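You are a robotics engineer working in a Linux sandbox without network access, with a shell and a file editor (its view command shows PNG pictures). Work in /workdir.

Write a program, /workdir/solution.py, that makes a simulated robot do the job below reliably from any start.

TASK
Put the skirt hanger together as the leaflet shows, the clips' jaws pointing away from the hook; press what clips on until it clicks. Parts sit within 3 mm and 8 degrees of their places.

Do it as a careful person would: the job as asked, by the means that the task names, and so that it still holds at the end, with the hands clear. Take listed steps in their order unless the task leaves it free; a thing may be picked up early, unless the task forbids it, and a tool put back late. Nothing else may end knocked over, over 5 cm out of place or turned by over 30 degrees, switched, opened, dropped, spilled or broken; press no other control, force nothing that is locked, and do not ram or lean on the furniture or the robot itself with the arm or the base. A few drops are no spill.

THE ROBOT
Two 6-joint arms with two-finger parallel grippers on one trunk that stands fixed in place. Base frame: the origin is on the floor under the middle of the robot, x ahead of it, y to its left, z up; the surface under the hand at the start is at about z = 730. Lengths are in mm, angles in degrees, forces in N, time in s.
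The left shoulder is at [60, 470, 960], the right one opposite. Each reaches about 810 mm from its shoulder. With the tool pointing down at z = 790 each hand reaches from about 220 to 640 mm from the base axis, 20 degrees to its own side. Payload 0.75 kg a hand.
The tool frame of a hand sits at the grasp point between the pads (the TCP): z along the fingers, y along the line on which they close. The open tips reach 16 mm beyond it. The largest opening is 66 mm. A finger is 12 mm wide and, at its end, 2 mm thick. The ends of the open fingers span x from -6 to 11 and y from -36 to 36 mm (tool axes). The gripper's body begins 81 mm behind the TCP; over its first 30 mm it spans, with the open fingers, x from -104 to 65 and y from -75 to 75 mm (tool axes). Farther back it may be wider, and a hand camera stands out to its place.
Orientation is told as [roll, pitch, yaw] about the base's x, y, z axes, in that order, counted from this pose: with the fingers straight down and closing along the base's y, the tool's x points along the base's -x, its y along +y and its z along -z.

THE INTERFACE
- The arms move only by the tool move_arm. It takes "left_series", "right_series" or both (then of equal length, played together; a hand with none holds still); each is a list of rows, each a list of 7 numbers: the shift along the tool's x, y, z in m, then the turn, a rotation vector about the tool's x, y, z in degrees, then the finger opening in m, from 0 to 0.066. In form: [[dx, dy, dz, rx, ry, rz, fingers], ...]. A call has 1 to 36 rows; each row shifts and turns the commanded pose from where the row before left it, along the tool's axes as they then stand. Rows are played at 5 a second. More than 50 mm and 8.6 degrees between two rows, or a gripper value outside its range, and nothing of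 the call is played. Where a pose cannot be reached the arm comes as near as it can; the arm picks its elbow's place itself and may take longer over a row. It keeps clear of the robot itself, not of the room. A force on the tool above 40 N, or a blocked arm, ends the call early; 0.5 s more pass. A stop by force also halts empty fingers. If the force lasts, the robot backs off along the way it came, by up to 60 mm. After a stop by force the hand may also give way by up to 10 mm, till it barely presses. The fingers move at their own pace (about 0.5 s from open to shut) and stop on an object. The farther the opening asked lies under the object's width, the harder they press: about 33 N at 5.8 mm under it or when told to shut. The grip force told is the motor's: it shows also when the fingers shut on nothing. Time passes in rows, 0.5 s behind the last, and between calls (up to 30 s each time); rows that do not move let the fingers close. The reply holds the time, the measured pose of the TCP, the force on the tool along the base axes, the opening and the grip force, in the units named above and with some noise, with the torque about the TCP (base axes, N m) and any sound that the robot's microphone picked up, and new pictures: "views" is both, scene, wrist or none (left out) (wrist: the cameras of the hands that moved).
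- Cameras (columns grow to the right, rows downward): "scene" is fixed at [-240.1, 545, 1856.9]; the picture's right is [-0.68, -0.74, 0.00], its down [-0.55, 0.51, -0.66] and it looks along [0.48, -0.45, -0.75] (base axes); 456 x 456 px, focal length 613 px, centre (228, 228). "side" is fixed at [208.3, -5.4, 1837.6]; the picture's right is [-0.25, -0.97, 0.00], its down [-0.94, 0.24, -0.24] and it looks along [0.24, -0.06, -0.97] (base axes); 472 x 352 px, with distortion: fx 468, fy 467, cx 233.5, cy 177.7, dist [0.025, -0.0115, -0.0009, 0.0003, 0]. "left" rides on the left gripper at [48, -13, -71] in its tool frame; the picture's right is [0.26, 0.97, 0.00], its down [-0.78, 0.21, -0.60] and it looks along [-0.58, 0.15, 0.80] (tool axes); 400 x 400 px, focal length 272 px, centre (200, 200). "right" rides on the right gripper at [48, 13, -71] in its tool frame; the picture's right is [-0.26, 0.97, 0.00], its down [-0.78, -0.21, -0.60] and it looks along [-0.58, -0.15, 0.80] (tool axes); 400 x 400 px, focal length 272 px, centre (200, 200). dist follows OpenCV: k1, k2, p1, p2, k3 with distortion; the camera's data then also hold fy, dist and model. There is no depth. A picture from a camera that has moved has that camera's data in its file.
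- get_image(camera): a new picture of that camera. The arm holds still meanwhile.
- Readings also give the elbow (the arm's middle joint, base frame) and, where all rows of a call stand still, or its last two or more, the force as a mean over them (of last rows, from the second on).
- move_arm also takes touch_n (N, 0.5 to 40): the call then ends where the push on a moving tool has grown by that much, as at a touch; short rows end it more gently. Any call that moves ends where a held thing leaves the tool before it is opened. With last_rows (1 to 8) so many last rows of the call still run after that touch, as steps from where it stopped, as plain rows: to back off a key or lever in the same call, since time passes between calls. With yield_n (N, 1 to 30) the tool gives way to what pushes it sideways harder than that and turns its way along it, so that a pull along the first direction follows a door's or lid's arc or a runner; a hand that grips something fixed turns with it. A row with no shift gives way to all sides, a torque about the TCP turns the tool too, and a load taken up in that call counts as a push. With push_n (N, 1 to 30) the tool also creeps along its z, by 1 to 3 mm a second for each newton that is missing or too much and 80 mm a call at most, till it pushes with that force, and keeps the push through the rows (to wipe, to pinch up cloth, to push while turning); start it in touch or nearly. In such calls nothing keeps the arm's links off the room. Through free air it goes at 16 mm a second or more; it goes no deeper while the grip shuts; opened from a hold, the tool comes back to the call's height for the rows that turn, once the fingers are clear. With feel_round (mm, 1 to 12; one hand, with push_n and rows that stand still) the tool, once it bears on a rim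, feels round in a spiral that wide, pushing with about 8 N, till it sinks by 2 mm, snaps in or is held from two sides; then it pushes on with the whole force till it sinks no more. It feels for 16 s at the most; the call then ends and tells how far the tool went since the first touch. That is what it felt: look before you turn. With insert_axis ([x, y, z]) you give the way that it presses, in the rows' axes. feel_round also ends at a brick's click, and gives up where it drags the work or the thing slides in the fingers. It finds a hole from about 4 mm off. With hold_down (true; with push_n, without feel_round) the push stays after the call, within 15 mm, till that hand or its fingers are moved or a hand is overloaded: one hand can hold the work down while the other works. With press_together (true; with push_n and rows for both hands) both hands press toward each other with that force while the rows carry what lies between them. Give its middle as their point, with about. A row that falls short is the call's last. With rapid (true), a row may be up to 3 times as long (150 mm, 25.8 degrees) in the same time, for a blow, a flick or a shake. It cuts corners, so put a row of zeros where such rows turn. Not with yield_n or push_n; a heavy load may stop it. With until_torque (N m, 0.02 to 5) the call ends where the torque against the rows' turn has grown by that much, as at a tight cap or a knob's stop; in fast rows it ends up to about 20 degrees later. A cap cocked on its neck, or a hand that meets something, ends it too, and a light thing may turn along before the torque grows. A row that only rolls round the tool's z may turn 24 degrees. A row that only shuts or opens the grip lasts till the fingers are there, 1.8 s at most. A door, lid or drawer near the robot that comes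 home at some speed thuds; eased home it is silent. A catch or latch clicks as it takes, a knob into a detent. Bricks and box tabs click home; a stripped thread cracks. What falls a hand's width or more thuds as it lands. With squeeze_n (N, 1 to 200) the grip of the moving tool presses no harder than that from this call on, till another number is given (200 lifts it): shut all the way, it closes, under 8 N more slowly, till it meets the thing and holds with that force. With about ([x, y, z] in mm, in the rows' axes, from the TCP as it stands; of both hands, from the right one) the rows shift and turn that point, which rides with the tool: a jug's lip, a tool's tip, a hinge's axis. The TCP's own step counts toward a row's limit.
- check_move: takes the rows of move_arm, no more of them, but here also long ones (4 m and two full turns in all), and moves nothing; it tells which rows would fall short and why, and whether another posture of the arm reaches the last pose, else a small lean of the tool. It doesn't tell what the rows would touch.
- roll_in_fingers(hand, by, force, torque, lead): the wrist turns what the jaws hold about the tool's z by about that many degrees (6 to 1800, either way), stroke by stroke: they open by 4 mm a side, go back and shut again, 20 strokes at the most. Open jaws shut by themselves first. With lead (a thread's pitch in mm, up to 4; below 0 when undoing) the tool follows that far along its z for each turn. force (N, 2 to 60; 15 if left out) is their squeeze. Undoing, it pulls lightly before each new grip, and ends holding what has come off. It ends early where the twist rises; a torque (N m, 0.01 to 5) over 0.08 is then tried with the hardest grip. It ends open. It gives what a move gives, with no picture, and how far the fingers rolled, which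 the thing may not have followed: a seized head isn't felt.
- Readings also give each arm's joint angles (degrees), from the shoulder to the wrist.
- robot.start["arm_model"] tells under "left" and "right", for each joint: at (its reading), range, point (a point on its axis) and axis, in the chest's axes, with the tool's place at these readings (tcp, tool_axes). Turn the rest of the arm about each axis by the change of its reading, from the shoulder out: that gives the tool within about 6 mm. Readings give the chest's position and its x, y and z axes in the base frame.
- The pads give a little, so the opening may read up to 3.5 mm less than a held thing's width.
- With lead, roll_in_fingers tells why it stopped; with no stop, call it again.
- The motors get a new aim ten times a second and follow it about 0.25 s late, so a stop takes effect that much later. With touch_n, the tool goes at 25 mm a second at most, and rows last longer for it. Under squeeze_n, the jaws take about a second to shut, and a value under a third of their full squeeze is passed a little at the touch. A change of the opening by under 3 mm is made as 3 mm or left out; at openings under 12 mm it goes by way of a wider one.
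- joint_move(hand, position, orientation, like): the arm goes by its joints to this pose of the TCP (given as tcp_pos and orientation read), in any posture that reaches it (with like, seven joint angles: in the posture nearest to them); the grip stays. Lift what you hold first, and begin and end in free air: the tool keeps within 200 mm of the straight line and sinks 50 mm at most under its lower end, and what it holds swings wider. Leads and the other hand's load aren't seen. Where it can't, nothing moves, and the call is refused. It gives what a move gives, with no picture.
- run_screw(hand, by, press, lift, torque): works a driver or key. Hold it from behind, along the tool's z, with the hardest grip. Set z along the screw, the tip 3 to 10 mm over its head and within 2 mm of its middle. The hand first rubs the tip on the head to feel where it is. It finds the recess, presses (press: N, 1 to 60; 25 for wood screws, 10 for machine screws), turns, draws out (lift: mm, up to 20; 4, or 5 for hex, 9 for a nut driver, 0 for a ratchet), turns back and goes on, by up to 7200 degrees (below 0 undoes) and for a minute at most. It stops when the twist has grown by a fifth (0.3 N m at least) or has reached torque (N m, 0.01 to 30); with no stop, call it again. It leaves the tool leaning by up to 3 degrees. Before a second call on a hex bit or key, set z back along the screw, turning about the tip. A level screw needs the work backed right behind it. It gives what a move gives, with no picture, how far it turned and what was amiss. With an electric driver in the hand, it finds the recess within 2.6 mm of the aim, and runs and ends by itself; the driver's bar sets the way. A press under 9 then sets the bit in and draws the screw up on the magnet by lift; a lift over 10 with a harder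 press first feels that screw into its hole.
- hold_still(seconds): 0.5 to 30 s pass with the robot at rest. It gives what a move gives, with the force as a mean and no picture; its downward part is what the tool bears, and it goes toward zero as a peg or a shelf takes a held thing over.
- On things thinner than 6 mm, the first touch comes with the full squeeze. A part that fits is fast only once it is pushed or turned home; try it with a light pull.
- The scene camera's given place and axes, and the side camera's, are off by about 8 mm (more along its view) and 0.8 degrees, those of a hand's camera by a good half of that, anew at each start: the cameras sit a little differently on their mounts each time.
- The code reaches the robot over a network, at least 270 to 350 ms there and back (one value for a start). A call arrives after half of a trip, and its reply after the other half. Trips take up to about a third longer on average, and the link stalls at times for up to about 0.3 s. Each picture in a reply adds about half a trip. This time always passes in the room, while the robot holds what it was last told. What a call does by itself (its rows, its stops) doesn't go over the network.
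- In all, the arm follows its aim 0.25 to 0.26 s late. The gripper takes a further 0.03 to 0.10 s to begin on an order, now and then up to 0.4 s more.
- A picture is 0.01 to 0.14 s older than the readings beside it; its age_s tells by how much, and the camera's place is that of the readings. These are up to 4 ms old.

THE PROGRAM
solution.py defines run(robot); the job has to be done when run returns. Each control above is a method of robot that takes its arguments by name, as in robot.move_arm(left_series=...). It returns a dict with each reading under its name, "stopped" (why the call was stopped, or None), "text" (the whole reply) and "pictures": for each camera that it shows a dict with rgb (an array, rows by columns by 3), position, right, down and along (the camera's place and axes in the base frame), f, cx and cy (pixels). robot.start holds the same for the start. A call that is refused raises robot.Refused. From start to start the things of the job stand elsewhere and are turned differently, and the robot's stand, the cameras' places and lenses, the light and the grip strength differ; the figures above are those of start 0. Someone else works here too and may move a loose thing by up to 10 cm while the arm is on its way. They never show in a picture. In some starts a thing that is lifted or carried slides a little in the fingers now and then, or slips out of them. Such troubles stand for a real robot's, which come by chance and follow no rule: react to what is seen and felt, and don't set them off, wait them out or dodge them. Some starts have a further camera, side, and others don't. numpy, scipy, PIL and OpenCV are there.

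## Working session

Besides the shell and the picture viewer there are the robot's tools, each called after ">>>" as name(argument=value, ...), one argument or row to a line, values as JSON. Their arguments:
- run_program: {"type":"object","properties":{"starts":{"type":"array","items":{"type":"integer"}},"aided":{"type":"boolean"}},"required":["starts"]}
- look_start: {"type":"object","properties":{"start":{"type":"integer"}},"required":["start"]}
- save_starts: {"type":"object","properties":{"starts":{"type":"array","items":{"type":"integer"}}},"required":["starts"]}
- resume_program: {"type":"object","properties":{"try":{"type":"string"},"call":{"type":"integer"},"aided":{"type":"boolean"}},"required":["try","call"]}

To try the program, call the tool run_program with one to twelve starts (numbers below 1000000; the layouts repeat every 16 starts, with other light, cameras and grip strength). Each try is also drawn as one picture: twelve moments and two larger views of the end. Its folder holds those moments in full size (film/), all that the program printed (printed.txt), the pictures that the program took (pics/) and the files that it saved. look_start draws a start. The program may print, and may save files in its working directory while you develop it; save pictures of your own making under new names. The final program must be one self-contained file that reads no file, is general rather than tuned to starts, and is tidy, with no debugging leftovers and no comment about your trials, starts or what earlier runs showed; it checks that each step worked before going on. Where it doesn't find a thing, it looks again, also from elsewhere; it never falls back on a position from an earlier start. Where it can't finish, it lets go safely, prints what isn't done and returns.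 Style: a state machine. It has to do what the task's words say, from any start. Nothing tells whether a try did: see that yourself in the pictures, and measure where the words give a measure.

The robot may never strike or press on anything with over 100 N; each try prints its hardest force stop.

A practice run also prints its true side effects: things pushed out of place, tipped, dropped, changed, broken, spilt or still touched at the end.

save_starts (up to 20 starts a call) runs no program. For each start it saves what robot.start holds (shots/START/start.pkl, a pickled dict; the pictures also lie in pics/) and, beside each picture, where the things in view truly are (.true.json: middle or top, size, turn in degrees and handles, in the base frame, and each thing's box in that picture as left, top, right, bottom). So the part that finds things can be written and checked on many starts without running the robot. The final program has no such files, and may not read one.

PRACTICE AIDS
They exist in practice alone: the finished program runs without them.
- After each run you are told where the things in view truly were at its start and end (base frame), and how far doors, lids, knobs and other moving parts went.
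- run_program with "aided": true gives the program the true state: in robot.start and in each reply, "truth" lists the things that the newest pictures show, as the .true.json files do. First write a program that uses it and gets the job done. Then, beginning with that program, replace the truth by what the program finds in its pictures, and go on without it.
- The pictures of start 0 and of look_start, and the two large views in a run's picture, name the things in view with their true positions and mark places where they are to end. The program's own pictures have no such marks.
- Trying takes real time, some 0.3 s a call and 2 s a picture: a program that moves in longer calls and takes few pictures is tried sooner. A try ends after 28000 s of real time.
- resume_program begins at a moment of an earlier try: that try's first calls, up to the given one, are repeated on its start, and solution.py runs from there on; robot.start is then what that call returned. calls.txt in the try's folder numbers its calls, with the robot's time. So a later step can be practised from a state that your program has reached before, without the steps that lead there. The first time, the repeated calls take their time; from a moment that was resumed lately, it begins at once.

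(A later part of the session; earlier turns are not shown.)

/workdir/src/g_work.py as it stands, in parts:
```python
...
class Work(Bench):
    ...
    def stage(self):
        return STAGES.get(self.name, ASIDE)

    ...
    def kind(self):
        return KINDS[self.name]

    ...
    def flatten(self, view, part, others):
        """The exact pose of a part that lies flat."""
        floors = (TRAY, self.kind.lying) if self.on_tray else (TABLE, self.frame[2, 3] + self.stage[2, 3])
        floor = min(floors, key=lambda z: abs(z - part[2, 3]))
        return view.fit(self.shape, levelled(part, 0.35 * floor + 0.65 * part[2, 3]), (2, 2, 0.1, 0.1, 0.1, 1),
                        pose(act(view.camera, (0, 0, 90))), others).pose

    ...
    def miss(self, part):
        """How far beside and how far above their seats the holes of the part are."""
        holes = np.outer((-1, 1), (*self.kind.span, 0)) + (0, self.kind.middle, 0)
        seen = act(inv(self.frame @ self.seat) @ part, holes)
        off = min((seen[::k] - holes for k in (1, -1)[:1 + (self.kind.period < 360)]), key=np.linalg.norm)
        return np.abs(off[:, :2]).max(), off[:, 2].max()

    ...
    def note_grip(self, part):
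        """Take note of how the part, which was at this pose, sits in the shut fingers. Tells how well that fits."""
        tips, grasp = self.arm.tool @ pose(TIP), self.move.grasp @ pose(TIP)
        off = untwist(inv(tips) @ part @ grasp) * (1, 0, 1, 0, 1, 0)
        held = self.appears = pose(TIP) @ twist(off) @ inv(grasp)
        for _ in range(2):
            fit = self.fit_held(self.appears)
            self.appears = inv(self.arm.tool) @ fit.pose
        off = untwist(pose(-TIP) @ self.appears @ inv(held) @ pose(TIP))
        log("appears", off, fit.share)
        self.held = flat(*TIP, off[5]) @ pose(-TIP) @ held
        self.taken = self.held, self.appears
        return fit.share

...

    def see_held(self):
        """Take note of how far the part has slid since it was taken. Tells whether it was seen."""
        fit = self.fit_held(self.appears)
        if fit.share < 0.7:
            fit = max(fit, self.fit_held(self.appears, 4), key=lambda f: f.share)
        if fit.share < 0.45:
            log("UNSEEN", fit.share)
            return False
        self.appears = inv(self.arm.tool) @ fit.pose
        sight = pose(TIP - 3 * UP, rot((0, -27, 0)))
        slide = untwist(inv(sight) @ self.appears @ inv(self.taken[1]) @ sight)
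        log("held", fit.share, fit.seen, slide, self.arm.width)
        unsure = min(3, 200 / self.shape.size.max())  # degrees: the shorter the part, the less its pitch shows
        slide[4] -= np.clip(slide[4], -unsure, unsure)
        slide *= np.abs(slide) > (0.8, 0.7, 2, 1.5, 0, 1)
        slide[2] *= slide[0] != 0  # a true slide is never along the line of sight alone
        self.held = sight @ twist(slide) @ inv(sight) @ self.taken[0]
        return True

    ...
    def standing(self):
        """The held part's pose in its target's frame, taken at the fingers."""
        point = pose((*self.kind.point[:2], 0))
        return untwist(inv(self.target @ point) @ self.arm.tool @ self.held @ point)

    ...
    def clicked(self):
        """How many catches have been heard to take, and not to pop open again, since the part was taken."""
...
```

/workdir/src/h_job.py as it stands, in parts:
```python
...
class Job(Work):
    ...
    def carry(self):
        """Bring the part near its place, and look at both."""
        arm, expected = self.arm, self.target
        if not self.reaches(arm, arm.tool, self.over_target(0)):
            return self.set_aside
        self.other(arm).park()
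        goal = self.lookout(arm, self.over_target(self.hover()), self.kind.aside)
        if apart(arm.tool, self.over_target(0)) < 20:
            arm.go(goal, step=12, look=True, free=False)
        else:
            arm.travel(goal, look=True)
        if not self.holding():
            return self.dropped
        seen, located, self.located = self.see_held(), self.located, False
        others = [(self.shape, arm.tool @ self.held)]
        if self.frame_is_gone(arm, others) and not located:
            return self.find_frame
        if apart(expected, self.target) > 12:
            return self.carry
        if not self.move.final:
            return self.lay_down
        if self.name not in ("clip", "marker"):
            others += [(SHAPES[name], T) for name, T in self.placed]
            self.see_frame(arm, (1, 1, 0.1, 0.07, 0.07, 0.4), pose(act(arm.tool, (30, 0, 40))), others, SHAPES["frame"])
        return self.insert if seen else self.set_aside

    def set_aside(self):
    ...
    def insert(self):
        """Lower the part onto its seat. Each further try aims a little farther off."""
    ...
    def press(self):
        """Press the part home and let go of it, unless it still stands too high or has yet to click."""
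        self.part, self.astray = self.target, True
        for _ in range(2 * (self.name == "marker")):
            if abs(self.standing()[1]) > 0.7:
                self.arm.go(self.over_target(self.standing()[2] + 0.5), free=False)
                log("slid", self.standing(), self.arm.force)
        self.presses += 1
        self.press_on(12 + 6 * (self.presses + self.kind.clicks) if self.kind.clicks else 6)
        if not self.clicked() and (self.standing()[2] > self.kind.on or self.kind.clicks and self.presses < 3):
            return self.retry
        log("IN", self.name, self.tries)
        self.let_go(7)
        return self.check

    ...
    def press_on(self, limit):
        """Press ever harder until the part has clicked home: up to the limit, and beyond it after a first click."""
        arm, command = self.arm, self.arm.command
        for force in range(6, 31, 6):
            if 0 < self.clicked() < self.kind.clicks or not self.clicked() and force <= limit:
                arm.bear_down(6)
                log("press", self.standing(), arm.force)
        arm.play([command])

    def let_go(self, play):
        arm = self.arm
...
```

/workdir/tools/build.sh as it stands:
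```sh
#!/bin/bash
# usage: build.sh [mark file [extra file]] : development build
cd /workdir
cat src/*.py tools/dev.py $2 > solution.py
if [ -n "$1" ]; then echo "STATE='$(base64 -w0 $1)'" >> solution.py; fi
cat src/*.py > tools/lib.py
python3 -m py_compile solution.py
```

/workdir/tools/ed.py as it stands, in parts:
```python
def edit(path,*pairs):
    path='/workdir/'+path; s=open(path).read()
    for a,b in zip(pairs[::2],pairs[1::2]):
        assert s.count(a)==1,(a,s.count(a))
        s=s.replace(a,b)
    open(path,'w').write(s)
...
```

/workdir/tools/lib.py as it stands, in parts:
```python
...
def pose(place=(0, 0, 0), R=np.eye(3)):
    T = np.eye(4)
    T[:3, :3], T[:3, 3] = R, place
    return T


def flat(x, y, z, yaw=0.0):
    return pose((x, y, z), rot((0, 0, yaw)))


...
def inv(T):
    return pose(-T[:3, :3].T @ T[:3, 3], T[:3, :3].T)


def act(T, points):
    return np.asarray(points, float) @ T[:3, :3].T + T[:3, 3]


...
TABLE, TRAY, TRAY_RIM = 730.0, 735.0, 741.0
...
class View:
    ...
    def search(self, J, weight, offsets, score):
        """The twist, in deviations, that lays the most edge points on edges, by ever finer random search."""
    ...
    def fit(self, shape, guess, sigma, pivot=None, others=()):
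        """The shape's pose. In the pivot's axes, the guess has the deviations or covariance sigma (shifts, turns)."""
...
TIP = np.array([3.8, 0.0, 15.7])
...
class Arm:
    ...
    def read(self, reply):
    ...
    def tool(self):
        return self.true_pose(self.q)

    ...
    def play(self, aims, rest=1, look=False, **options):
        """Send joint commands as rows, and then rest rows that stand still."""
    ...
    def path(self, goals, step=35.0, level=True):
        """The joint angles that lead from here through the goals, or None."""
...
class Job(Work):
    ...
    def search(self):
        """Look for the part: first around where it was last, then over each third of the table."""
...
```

```bash
cd /workdir && cat > tools/plates.py <<'E'
import sys,glob,re,numpy as np
R=[]
for pre in sys.argv[2:]:
  for r in sorted(glob.glob('/workdir/runs/%s*'%pre)):
    try: L=open(r+'/out.txt').read().split('\n')
    except OSError: continue
    name='';cur=None
    for l in L:
        m=re.match(r'#(\d+) (.*)',l)
        if not m: continue
        t=m[2]
        if t.startswith('STATE'):
            s,name=t.split()[1:3]
            if name==sys.argv[1]:
                if s=='insert': cur=dict(r=r.split('/')[-1][:3]+':'+r.split('start')[1],p=[],snap=[])
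                elif s in('retry','check','recover') and cur: R.append(cur); cur=None
        if not cur: continue
        w=t.split()[0]
        if w in('hover','probe','down','press'):
            v=np.array(re.search(r'\[(.*?)\]',t)[1].split(),float)
            if w=='press': cur['p'].append(v[2])
            else: cur[w]=v
        if 'snap' in t: cur['snap']+=[6*len(cur['p'])+6]*t.count('snap')
for c in sorted(R,key=lambda c:c.get('down',c.get('probe',np.zeros(3)))[2]):
    d=c.get('down',c.get('probe'))
    if d is None or not c['p']: continue
    print(c['r'],'down %.1f %.1f %.1f'%tuple(d[:3]),'drift %.1f'%np.hypot(*(d-c['hover'])[:2]),'press',np.round(c['p'],1).tolist(),c['snap'])
E
python3 tools/plates.py plate 050 051 058 060
```

```text
058:335 down -1.6 1.5 -0.8 drift 1.8 press [-0.8, -1.0, -1.3, -3.3] [24, 24]
058:1069 down 0.1 -0.6 -0.1 drift 0.6 press [-0.5, -0.6, -0.7, -1.0, -2.4] [30, 30]
060:355 down 1.0 -0.2 0.2 drift 1.4 press [-0.1, -0.3, -0.2, -2.4] [24, 24]
060:354 down -2.1 1.5 0.5 drift 3.1 press [0.2, -0.1, -0.3, -2.0] [24, 24]
058:1072 down -1.3 -0.1 0.6 drift 1.1 press [0.3, 0.1, -0.2, -0.4, -1.5] [30, 30]
051:325 down -1.5 0.6 0.8 drift 1.8 press [0.8, 0.5, 0.2, 0.2] []
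060:356 down 0.9 -0.8 0.8 drift 1.0 press [0.1, 0.1, -0.5, -2.2] [24, 24]
051:331 down 0.6 -1.1 0.9 drift 1.6 press [0.9, 0.8, -0.6] [18, 18]
051:327 down 0.6 0.6 0.9 drift 1.1 press [0.6, 0.3, -2.7] [18, 18]
058:333 down 1.1 -1.6 0.9 drift 1.8 press [0.3, 0.0, -0.3, -1.2] [24, 24]
060:348 down -0.6 0.8 0.9 drift 0.7 press [0.7, 0.5, -0.7] [18, 18]
050:322 down 0.4 -0.2 1.0 drift 0.2 press [0.2, 0.1, -1.1] [18, 18]
051:324 down 0.9 -0.2 1.1 drift 1.2 press [0.9, 0.7, -0.4] [18, 18]
058:1090 down -0.9 0.5 1.1 drift 1.6 press [0.6, 0.4, -0.2, -2.8] [24, 24]
060:351 down 0.8 -0.7 1.2 drift 0.7 press [1.0, 0.2, -1.7, -4.6] [24, 24]
058:1102 down 0.9 -0.5 1.3 drift 1.2 press [1.0, 0.9, 0.5, -1.9] [24, 24]
058:1008 down -0.4 0.8 1.3 drift 0.4 press [1.1, 0.8, 0.4, -1.2] [24, 24]
050:318 down 0.9 -2.0 1.3 drift 2.8 press [1.1, 1.1, -0.1] [18, 18]
058:1127 down 2.2 -0.4 1.3 drift 2.6 press [0.8, 0.1, -1.6, -4.3, -6.1] [30, 30]
058:1039 down 1.2 -0.5 1.4 drift 1.4 press [1.1, 0.9, -0.4] [18, 18]
051:330 down -0.3 -0.0 1.4 drift 1.1 press [1.2, 1.1, 0.6, -1.7] [24, 24]
050:323 down -1.4 1.4 1.6 drift 2.6 press [0.2, -0.2, -0.5, -1.5] [24, 24]
050:320 down 1.5 -1.2 1.6 drift 2.3 press [-0.0, -0.2, -0.6, -0.8] []
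050:321 down 0.3 -0.0 1.6 drift 0.8 press [1.4, 1.3, 0.2, -1.6] [24, 24]
050:317 down 1.6 -2.6 1.7 drift 2.7 press [1.6, 1.3, 1.0, -0.5] [24, 24]
051:326 down 0.1 -0.8 1.7 drift 1.0 press [0.7, 0.4, -1.3, -3.5] [24, 24]
051:332 down -1.4 0.2 1.7 drift 1.7 press [0.4, -0.1, -0.7, -2.4] [24, 24]
060:349 down 0.7 -1.4 1.7 drift 1.3 press [1.5, 1.4, 0.3] [18, 18]
060:350 down 1.1 -0.5 1.7 drift 1.5 press [1.4, 1.2, -0.5, -3.4] [24, 24]
060:357 down -0.1 -0.2 1.8 drift 0.6 press [1.7, 1.6, 0.3] [18, 18]
058:1154 down -0.8 1.3 1.8 drift 1.9 press [1.5, 1.0, -1.2, -2.1, -4.3] [30, 30]
050:318 down 1.1 -2.3 1.9 drift 3.3 press [1.7, 0.2, -2.1, -4.2] []
050:315 down 0.5 -0.7 1.9 drift 0.8 press [0.8, 0.6, -0.2, -1.9] [24, 24]
051:328 down -0.3 0.3 1.9 drift 0.4 press [1.6, 1.4, -0.6] [18, 18]
050:319 down -2.3 2.7 2.0 drift 4.1 press [0.8, 0.5, 0.1, -2.5] [24, 24]
050:314 down 1.0 -0.4 2.0 drift 1.5 press [0.9, 0.8, 0.4, -1.8] [24, 24]
051:329 down 1.0 -0.9 2.0 drift 0.9 press [1.3, 1.1, 0.0, -2.5] [24, 24]
050:320 down 0.2 -0.2 2.1 drift 0.5 press [1.0, 0.7, 0.6, 0.4, -0.7] [30, 30]
050:312 down 0.5 -1.2 2.2 drift 1.5 press [1.9, 1.8, 0.9, -1.0] [24, 24]
060:352 down -2.0 1.4 2.5 drift 2.2 press [2.2, 2.3, 2.1, 1.2, -2.0] []
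050:315 down -1.3 1.8 2.5 drift 2.2 press [1.7, 1.4, 1.2, 0.9, 1.0] []
051:325 down -0.8 1.9 2.5 drift 1.8 press [1.7, 1.6, 1.6, 1.6, 0.4] [30, 30]
058:1051 down -0.3 0.9 2.5 drift 1.0 press [2.3, 2.3, 1.5] [18, 18]
050:315 down -0.7 0.3 2.6 drift 1.0 press [1.1, 0.9, 0.8, 0.7] []
050:313 down 0.4 -1.1 2.7 drift 0.9 press [2.5, 2.2, 0.4, -2.2] [24, 24]
051:333 down 0.5 -1.1 2.7 drift 1.1 press [1.5, 1.2, 1.0, 1.0] []
051:333 down -0.1 -0.8 2.9 drift 0.5 press [2.3, 1.7, 1.2, -0.2] [24, 24]
060:337 down 0.4 -0.4 2.9 drift 0.6 press [2.6, 2.3, 1.2, -1.4] [24, 24]
060:353 down 0.7 -0.9 3.0 drift 1.7 press [2.8, 2.5, 0.9, -1.1] [24, 24]
058:1051 down 0.2 0.6 3.2 drift 0.4 press [3.2, 3.0, 3.1, 2.5, -0.8] []
060:352 down -1.1 1.3 3.4 drift 2.0 press [2.2, 2.0, 2.2, 1.9, 1.8] []
060:352 down -1.6 0.8 3.5 drift 1.8 press [3.0, 2.3, 2.0, 1.9, 1.9] []
060:352 down -2.7 2.5 3.5 drift 4.4 press [2.6, 2.5, 2.3, 2.1] []
060:344 down 0.2 -0.9 3.5 drift 1.2 press [3.0, 1.9, 0.4, -2.3] [24, 24]
051:334 down 1.9 -2.0 3.7 drift 2.2 press [3.5, 3.4, 2.1, -0.3] [24, 24]
060:352 down -1.1 -0.5 3.8 drift 1.2 press [3.5, 3.3, 3.1, 2.9, 2.6] []
050:316 down 2.7 -1.8 4.0 drift 3.4 press [2.0, 1.7, 1.6, 0.5] [24, 24]
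058:1051 down -1.9 1.4 4.2 drift 3.0 press [3.5, 3.4, 3.4, 3.3, 2.9] []
058:1051 down -1.5 0.9 4.3 drift 3.0 press [3.2, 3.1, 3.0, 2.7, 2.7] []
058:1051 down -4.1 0.8 4.6 drift 2.2 press [4.5, 4.2, 3.9, 3.8, 3.6] []
```

```bash
cd /workdir && for k in strip clip marker cap; do echo "== $k"; python3 tools/plates.py $k 04 050 051 058 060 > /tmp/p.txt 2>&1; grep -oE "\[[0-9]+\]$" /tmp/p.txt | sort | uniq -c | tr '\n' ' '; echo; grep -E "\[\]$" /tmp/p.txt | cut -c1-110 | head -14; done
```

```text
== strip
     92 [12]      91 [6] 
043:147 down 0.9 -0.2 -1.2 drift 0.9 press [-1.3, -1.6, -1.6, -1.8, -1.8] []
043:147 down -0.1 0.4 -1.1 drift 0.7 press [-1.3, -1.4, -1.5, -1.6, -1.9] []
043:147 down -0.3 0.1 -0.9 drift 0.8 press [-1.0, -1.2, -1.3, -1.7, -1.8] []
043:147 down -0.3 0.8 -0.8 drift 1.0 press [-1.0, -1.1, -1.2, -1.3, -1.4] []
043:147 down -0.3 -0.1 -0.8 drift 0.9 press [-0.9, -1.0, -1.1, -1.2, -1.4] []
043:147 down -0.0 0.3 -0.6 drift 0.2 press [-1.1, -1.2, -1.4, -1.5, -1.7] []
046:169 down -0.6 -0.5 -0.3 drift 1.2 press [-0.6, -0.7, -0.8, -0.9, -0.9] []
043:147 down -1.0 0.4 -0.2 drift 0.9 press [-0.4, -0.5, -0.6, -0.7, -0.9] []
043:147 down -0.8 -0.1 -0.1 drift 0.9 press [-0.4, -0.5, -0.8, -0.9, -1.0] []
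043:147 down -1.4 0.9 -0.1 drift 1.5 press [-0.3, -0.4, -0.4, -1.8] []
043:147 down 0.2 0.8 -0.0 drift 1.2 press [-0.2, -0.5, -0.6, -0.7] []
043:147 down 0.3 -0.8 0.0 drift 0.4 press [-0.1, -0.3, -0.8, -1.7] []
043:147 down 0.9 -1.9 0.1 drift 2.5 press [-0.0, -0.2, -0.4, -1.8] []
046:169 down 0.4 0.8 0.8 drift 1.0 press [0.7, 0.7, 0.4, -0.8] []
== clip
    277 [12]       9 [18]       9 [24]       8 [30]     229 [6] 
058:1051 down -1.7 0.5 1.3 drift 3.6 press [1.1, 1.0, 0.2, -0.2, -0.7] []
058:1051 down -4.4 0.7 3.0 drift 4.6 press [3.0, 2.9, 2.4, 0.1] []
050:322 down -3.6 0.2 3.9 drift 3.4 press [3.5, 2.9, 1.4, 0.3] []
060:354 down -2.1 2.2 4.2 drift 2.8 press [4.1, 3.9, 2.2, 0.6] []
058:1072 down -2.2 1.2 4.2 drift 2.2 press [3.9, 2.4, 1.2, 0.9] []
060:348 down -1.1 0.7 4.2 drift 0.9 press [4.0, 2.4, 1.2, 1.0] []
060:350 down -2.2 1.0 4.6 drift 3.0 press [4.3, 2.2, 1.6, -0.1] []
040:149 down -3.4 1.2 4.7 drift 4.1 press [4.5, 4.0, 2.0, 1.6] []
044:163 down -3.3 2.5 4.7 drift 4.5 press [4.5, 3.7, 1.6, 0.3] []
== marker
     55 [12]       3 [18]      27 [24]       1 [30]       3 [6] 
051:325 down 0.6 0.6 -0.4 drift 1.2 press [-0.4, -0.5, -0.8, -1.0] []
058:333 down 0.1 -1.8 0.9 drift 1.3 press [2.8, 0.6, 0.6, -0.1] []
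040:148 down 0.2 -1.5 1.1 drift 4.4 press [3.0, 1.6, 1.0, 0.9] []
060:353 down 0.7 -1.1 1.3 drift 1.0 press [2.9, 0.3, 0.2, 0.0] []
058:1039 down -1.8 0.8 1.5 drift 1.4 press [3.1, 0.1, 0.0, -0.1] []
045:176 down -0.4 2.3 1.7 drift 3.2 press [2.1, 2.0, 1.6, 1.6] []
060:355 down -0.2 -1.1 1.8 drift 1.1 press [2.2, 2.0, 1.7, 1.5] []
== cap
     72 [12]       2 [18]       1 [24]      97 [6] 
051:333 down 0.0 -1.6 1.1 drift 1.8 press [0.6, 0.4, 0.1, 0.1, -0.2] []
051:333 down -0.3 -1.6 1.3 drift 1.9 press [1.0, 0.8, 0.5, 0.2, -0.2] []
060:349 down 3.2 -0.1 2.4 drift 3.4 press [-0.5, -1.0, -1.3, -1.5, -1.7] []
060:349 down 2.1 0.1 3.5 drift 2.2 press [-0.9, -1.1, -1.3, -1.3, -1.4] []
060:349 down 1.5 -0.3 3.5 drift 0.9 press [-1.0, -1.2, -1.3, -1.5] []
040:149 down 3.1 0.3 4.6 drift 3.6 press [4.5, 4.4] []
051:333 down 4.6 -2.4 6.0 drift 4.7 press [5.3, 1.9, -0.1, -0.8] []
```

```bash
cd /workdir && python3 - <<'E'
import sys; sys.path.insert(0,'tools')
from ed import *
edit('src/g_work.py',
'''        floors = (TRAY, self.kind.lying) if self.on_tray else (TABLE, self.frame[2, 3] + self.stage[2, 3])
''','''        place = self.frame @ (self.seat if self.miss(part)[0] < 15 else self.stage)
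        floors = (TRAY, self.kind.lying) if self.on_tray else (TABLE, place[2, 3])
''',
'''        self.held = flat(*TIP, off[5]) @ pose(-TIP) @ held
''','''        shift = off[0] + off[2] / 2  # across the line of sight
        shift *= abs(shift) > 3.3 and fit.share > 0.7
        self.held = flat(*TIP, off[5]) @ flat(shift, 0, 0) @ pose(-TIP) @ held
''',
'''    def see_held(self):
''','''    def fingers_stand_out(self):
        """Tells whether the fingers' ends reach so far below the held part that they would meet the hanger first."""
        return act(inv(self.held), TIP)[2] < min(self.kind.point[2] - 3.5, -1)

    def see_held(self):
''')
edit('src/h_job.py',
'''        return self.insert if seen else self.set_aside
''','''        return self.insert if seen and (self.presses or not self.fingers_stand_out()) else self.set_aside
''',
'''        self.press_on(12 + 6 * (self.presses + self.kind.clicks) if self.kind.clicks else 6)
        if not self.clicked() and (self.standing()[2] > self.kind.on or self.kind.clicks and self.presses < 3):
            return self.retry
''','''        sunk = self.press_on(12 + 6 * (self.presses + self.kind.clicks) if self.kind.clicks else 6)
        unfinished = self.standing()[2] > self.kind.on or self.kind.clicks and self.presses < 3
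        slid = self.name == "plate" and sunk > 3  # its catches take more than the grip bears: the tips have to push
        if unfinished and not (self.clicked() or slid):
            return self.retry
''',
'''        """Press ever harder until the part has clicked home: up to the limit, and beyond it after a first click."""
        arm, command = self.arm, self.arm.command
''','''        """Press ever harder until the part clicks home: up to the limit, or on after a first click. Tells how deep."""
        arm, command, height = self.arm, self.arm.command, self.arm.tool[2, 3]
''',
'''        arm.play([command])

''','''        sunk = height - arm.tool[2, 3]
        arm.play([command])
        return sunk

''')
E
awk 'length>120{print FILENAME": "FNR}' src/*.py; ls runs/060_start352/*.pkl | head -3; tools/build.sh runs/060_start352/mark_12.pkl && echo built
```

```text
runs/060_start352/log.pkl
runs/060_start352/mark_1.pkl
runs/060_start352/mark_10.pkl
built
```

>>> resume_program(
  try="060_start352",
  call=349,
)

```text
start 352: the program ran to its end; ended at 1122 s after 108 calls; force stops 0; side effects: none; picture: runs/061_start352/film.png
truly, at the start (base frame, mm): hanger frame middle [410.0, -50.0, 741.0], turned -90.0 degrees; clip bar middle [450.0, 180.0, 748.0], turned 0.0 degrees; clip bar middle [450.0, 223.0, 748.0], turned 0.0 degrees; clip bar middle [450.0, 266.0, 748.0], turned 0.0 degrees; side strip middle [450.0, 310.0, 747.0], turned -90.0 degrees; side strip middle [450.0, 356.0, 747.0], turned -90.0 degrees; skirt clip middle [335.0, -321.0, 745.0], turned -86.0 degrees; skirt clip middle [335.0, -394.0, 745.0], turned -95.0 degrees; skirt clip middle [335.0, -470.0, 745.0], turned -88.0 degrees; skirt clip middle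 [413.0, -321.0, 745.0], turned -86.0 degrees; skirt clip middle [413.0, -394.0, 745.0], turned -95.0 degrees; skirt clip middle [413.0, -470.0, 745.0], turned -88.0 degrees; hanger hook middle [534.0, -340.0, 746.0], turned -90.0 degrees; head plate middle [472.0, -455.0, 739.0], turned -90.0 degrees; size marker middle [523.0, -455.0, 743.0], turned -90.0 degrees; corner cap middle [575.0, -425.0, 742.0], turned 0.0 degrees
truly, at the end (base frame, mm): hanger frame middle [390.0, -84.0, 741.0], turned -89.0 degrees; clip bar middle [426.0, -83.0, 743.0], turned -89.0 degrees; clip bar middle [366.0, -84.0, 743.0], turned -89.0 degrees; clip bar middle [306.0, -85.0, 743.0], turned -89.0 degrees; side strip middle [367.0, -219.0, 749.0], turned 91.0 degrees; side strip middle [364.0, 51.0, 749.0], turned -89.0 degrees; skirt clip middle [417.0, -159.0, 743.0], turned -90.0 degrees; skirt clip middle [295.0, -10.0, 743.0], turned -90.0 degrees; skirt clip middle [297.0, -160.0, 743.0], turned -90.0 degrees; skirt clip middle [415.0, -9.0, 743.0], turned -89.0 degrees; skirt clip middle [355.0, -9.0, 743.0], turned -89.0 degrees; skirt clip middle [357.0, -159.0, 743.0], turned -90.0 degrees; hanger hook middle [520.0, -84.0, 742.0], turned -91.0 degrees; head plate middle [476.0, -83.0, 751.0], turned 90.0 degrees; size marker middle [504.0, -83.0, 744.0], turned 89.0 degrees; corner cap middle [474.0, 52.0, 745.0], turned 92.0 degrees
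The hanger is assembled.
```

```bash
cd /workdir && awk '1;/MARK 13/{exit}' runs/061_start352/out.txt | cut -c1-150; tools/build.sh runs/058_start1051/mark_12.pkl && echo built
```

```text
#0 STATE choose plate
#0 STATE inspect plate
#0 move right 4.36 (468.0 -448.0 735.0 y88.9 t0.0) (3.8 0.0 18.2 y0.0 t180.0) True
#1 inspect 0.83 210.8 (470.5 -448.1 733.9 y90.5 t0.8) 
#1 level (470.4 -448.3 734.3 y90.4 t0.0) 17.99 0 True
#1 STATE pick plate
#5 at [-0.07  0.76 -0.39  0.03 -0.11  0.01] [1.6 0.7 4.8] 38.8
#6 grip 22.9 [-1.   0.7  5.7]
#6 appears [ 0.83 -0.01 -2.22 -0.08 -0.29 -0.3 ] 0.75
#6 STATE lift plate
#7 STATE carry plate
#9 held 0.87 182.86 [ 0.05 -0.05 -0.15  0.1   0.28  0.26] 22.9
#9 see frame right 394.82 0.75 [ 1.12  0.57 -0.53  0.29 -0.37 -0.27]
#9 see frame right 118.76 0.75 [-1.09 -0.19  0.52 -0.26  0.26  0.25]
#9 STATE insert plate
#14 hover [ 0.76  0.45  9.17  0.2  -0.07 -0.07] 
#15 probe [-0.04  2.42  2.66  0.31  0.03  0.11] [-4.5 -3.9  4.5]
#16 down [-0.12  2.46  2.54  0.41  0.03  0.1 ] [6.4 4.5 9. ]
#16 STATE press plate
#17 press [-0.16  2.47  2.43  0.12  0.25  0.21] [-3.3 -4.4 12.5]
#18 press [-0.19  2.49  2.32  0.33  0.43  0.08] [ 7.4  3.8 18.9]
#19 press [-0.19  2.85  1.85  0.04  0.84 -0.23] [ 8.5  4.7 25.2]
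#20 press [-0.17  2.7   1.7  -0.15  0.95 -0.33] [ 0.3 -3.  28.9]
#21 press [ 0.48  1.62 -2.07 -0.65  1.16 -0.75] [ 3.9  1.8 33.8]
#22 IN plate 0
#24 STATE check plate
#25 see frame right 446.94 0.83 [ 0.28 -0.2  -0.36  0.27 -0.26 -0.29]
#25 CHECK plate 0.8 [-1.24  0.29  2.6  -0.13  0.86 -0.04] 
#25 STATE push_home plate
#29 press [-0.95  0.7   7.59  0.04  0.76 -0.03] [-4.  -3.7 10.5]
#30 press [-1.08  0.73  7.33 -0.16  0.77 -0.11] [-1.5 -0.2 18. ]
#31 press [-1.14  0.5   7.12 -0.76  1.19 -0.61] [-5.  -5.9 22.2]
#32      t=954.4 move_arm   {'heard': 'snap, snap'}
#32 press [-0.49  0.63  6.23 -0.75  1.28 -0.73] [ 0.8 -0.5 29.3]
#34 STATE check plate
#35 see frame right 502.34 0.85 [-0.91  0.86  0.25  0.04  0.04  0.11]
#35 CHECK plate 0.84 [-1.03 -0.13  0.85  0.29  0.35 -0.29] 
#35 MARK 13 t= 959.1 cpu 3
built
```

>>> resume_program(
  try="058_start1051",
  call=415,
)

```text
start 1051: the program ran to its end; ended at 1183 s after 97 calls; force stops 0; side effects: none; picture: runs/062_start1051/film.png
truly, at the start (base frame, mm): hanger frame middle [437.0, -6.0, 741.0], turned -174.0 degrees; clip bar middle [450.0, 180.0, 748.0], turned 0.0 degrees; clip bar middle [450.0, 223.0, 748.0], turned 0.0 degrees; clip bar middle [450.0, 266.0, 748.0], turned 0.0 degrees; side strip middle [450.0, 310.0, 747.0], turned -90.0 degrees; side strip middle [450.0, 356.0, 747.0], turned -90.0 degrees; skirt clip middle [335.0, -321.0, 745.0], turned -86.0 degrees; skirt clip middle [335.0, -394.0, 745.0], turned -95.0 degrees; skirt clip middle [335.0, -470.0, 745.0], turned -88.0 degrees; skirt clip middle [413.0, -321.0, 745.0], turned -86.0 degrees; skirt clip middle [430.0, -377.0, 745.0], turned 118.0 degrees; skirt clip middle [413.0, -470.0, 745.0],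 turned -88.0 degrees; hanger hook middle [534.0, -340.0, 746.0], turned -90.0 degrees; head plate middle [472.0, -455.0, 739.0], turned -90.0 degrees; size marker middle [523.0, -455.0, 743.0], turned -90.0 degrees; corner cap middle [575.0, -425.0, 742.0], turned 0.0 degrees
truly, at the end (base frame, mm): hanger frame middle [385.0, -87.0, 741.0], turned -90.0 degrees; clip bar middle [420.0, -87.0, 743.0], turned -90.0 degrees; clip bar middle [360.0, -86.0, 743.0], turned -90.0 degrees; clip bar middle [300.0, -86.0, 743.0], turned -90.0 degrees; side strip middle [359.0, -222.0, 749.0], turned 90.0 degrees; side strip middle [361.0, 48.0, 749.0], turned -90.0 degrees; skirt clip middle [411.0, -12.0, 743.0], turned -90.0 degrees; skirt clip middle [350.0, -161.0, 743.0], turned -90.0 degrees; skirt clip middle [291.0, -11.0, 743.0], turned -91.0 degrees; skirt clip middle [410.0, -162.0, 743.0], turned -91.0 degrees; skirt clip middle [351.0, -11.0, 743.0], turned -91.0 degrees; skirt clip middle [290.0, -161.0, 743.0], turned -91.0 degrees; hanger hook middle [515.0, -88.0, 742.0], turned -91.0 degrees; head plate middle [470.0, -87.0, 751.0], turned -90.0 degrees; size marker middle [498.0, -88.0, 744.0], turned -91.0 degrees; corner cap middle [471.0, 48.0, 745.0], turned 91.0 degrees
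The hanger is assembled.
```

```bash
cd /workdir && awk '1;/MARK 13/{exit}' runs/062_start1051/out.txt | grep -vE "see frame|STATE (carry|insert|choose)" | cut -c1-120 | tail -16; rm -rf /tmp/src_053; cp -r src /tmp/src_053; tools/build.sh && echo built
```

```text
#14 press [-0.3   0.62  3.14  0.23  0.34  0.12] [ 0.9  2.5 16.7]
#15 press [-0.2   0.83  3.14  0.23  0.34  0.13] [-5.  -4.9 21.3]
#16 press [-0.14  0.9   3.05  0.13  0.44  0.02] [ 3.2  2.1 27.8]
#17 press [ 0.09  0.99 -0.54 -0.06  0.64 -0.09] [-2.1 -2.4 29.2]
#18 press [-0.08  0.84 -1.12 -0.26  0.84 -0.3 ] [ 3.1  3.  34.8]
#19 IN plate 0
#21 STATE check plate
#22 CHECK plate 0.84 [ 1.11 -0.35  4.45  0.81 -0.21 -0.49] 
#22 STATE push_home plate
#28 press [ 0.4   0.19  7.34 -0.01 -0.01  0.3 ] [-2.8 -2.1 12.4]
#29 press [ 0.43  0.42  7.15 -0.    0.19  0.19] [ 2.9  2.1 18.8]
#30      t=1045.2 move_arm   {'heard': 'snap, snap'}
#30 press [ 0.73  0.25  6.36 -0.2   0.19  0.09] [-1.9 -3.1 23.7]
#32 STATE check plate
#33 CHECK plate 0.79 [ 1.72  0.11  2.02  0.01 -0.74 -0.12] 
#33 MARK 13 t= 1049.7 cpu 3
built
```

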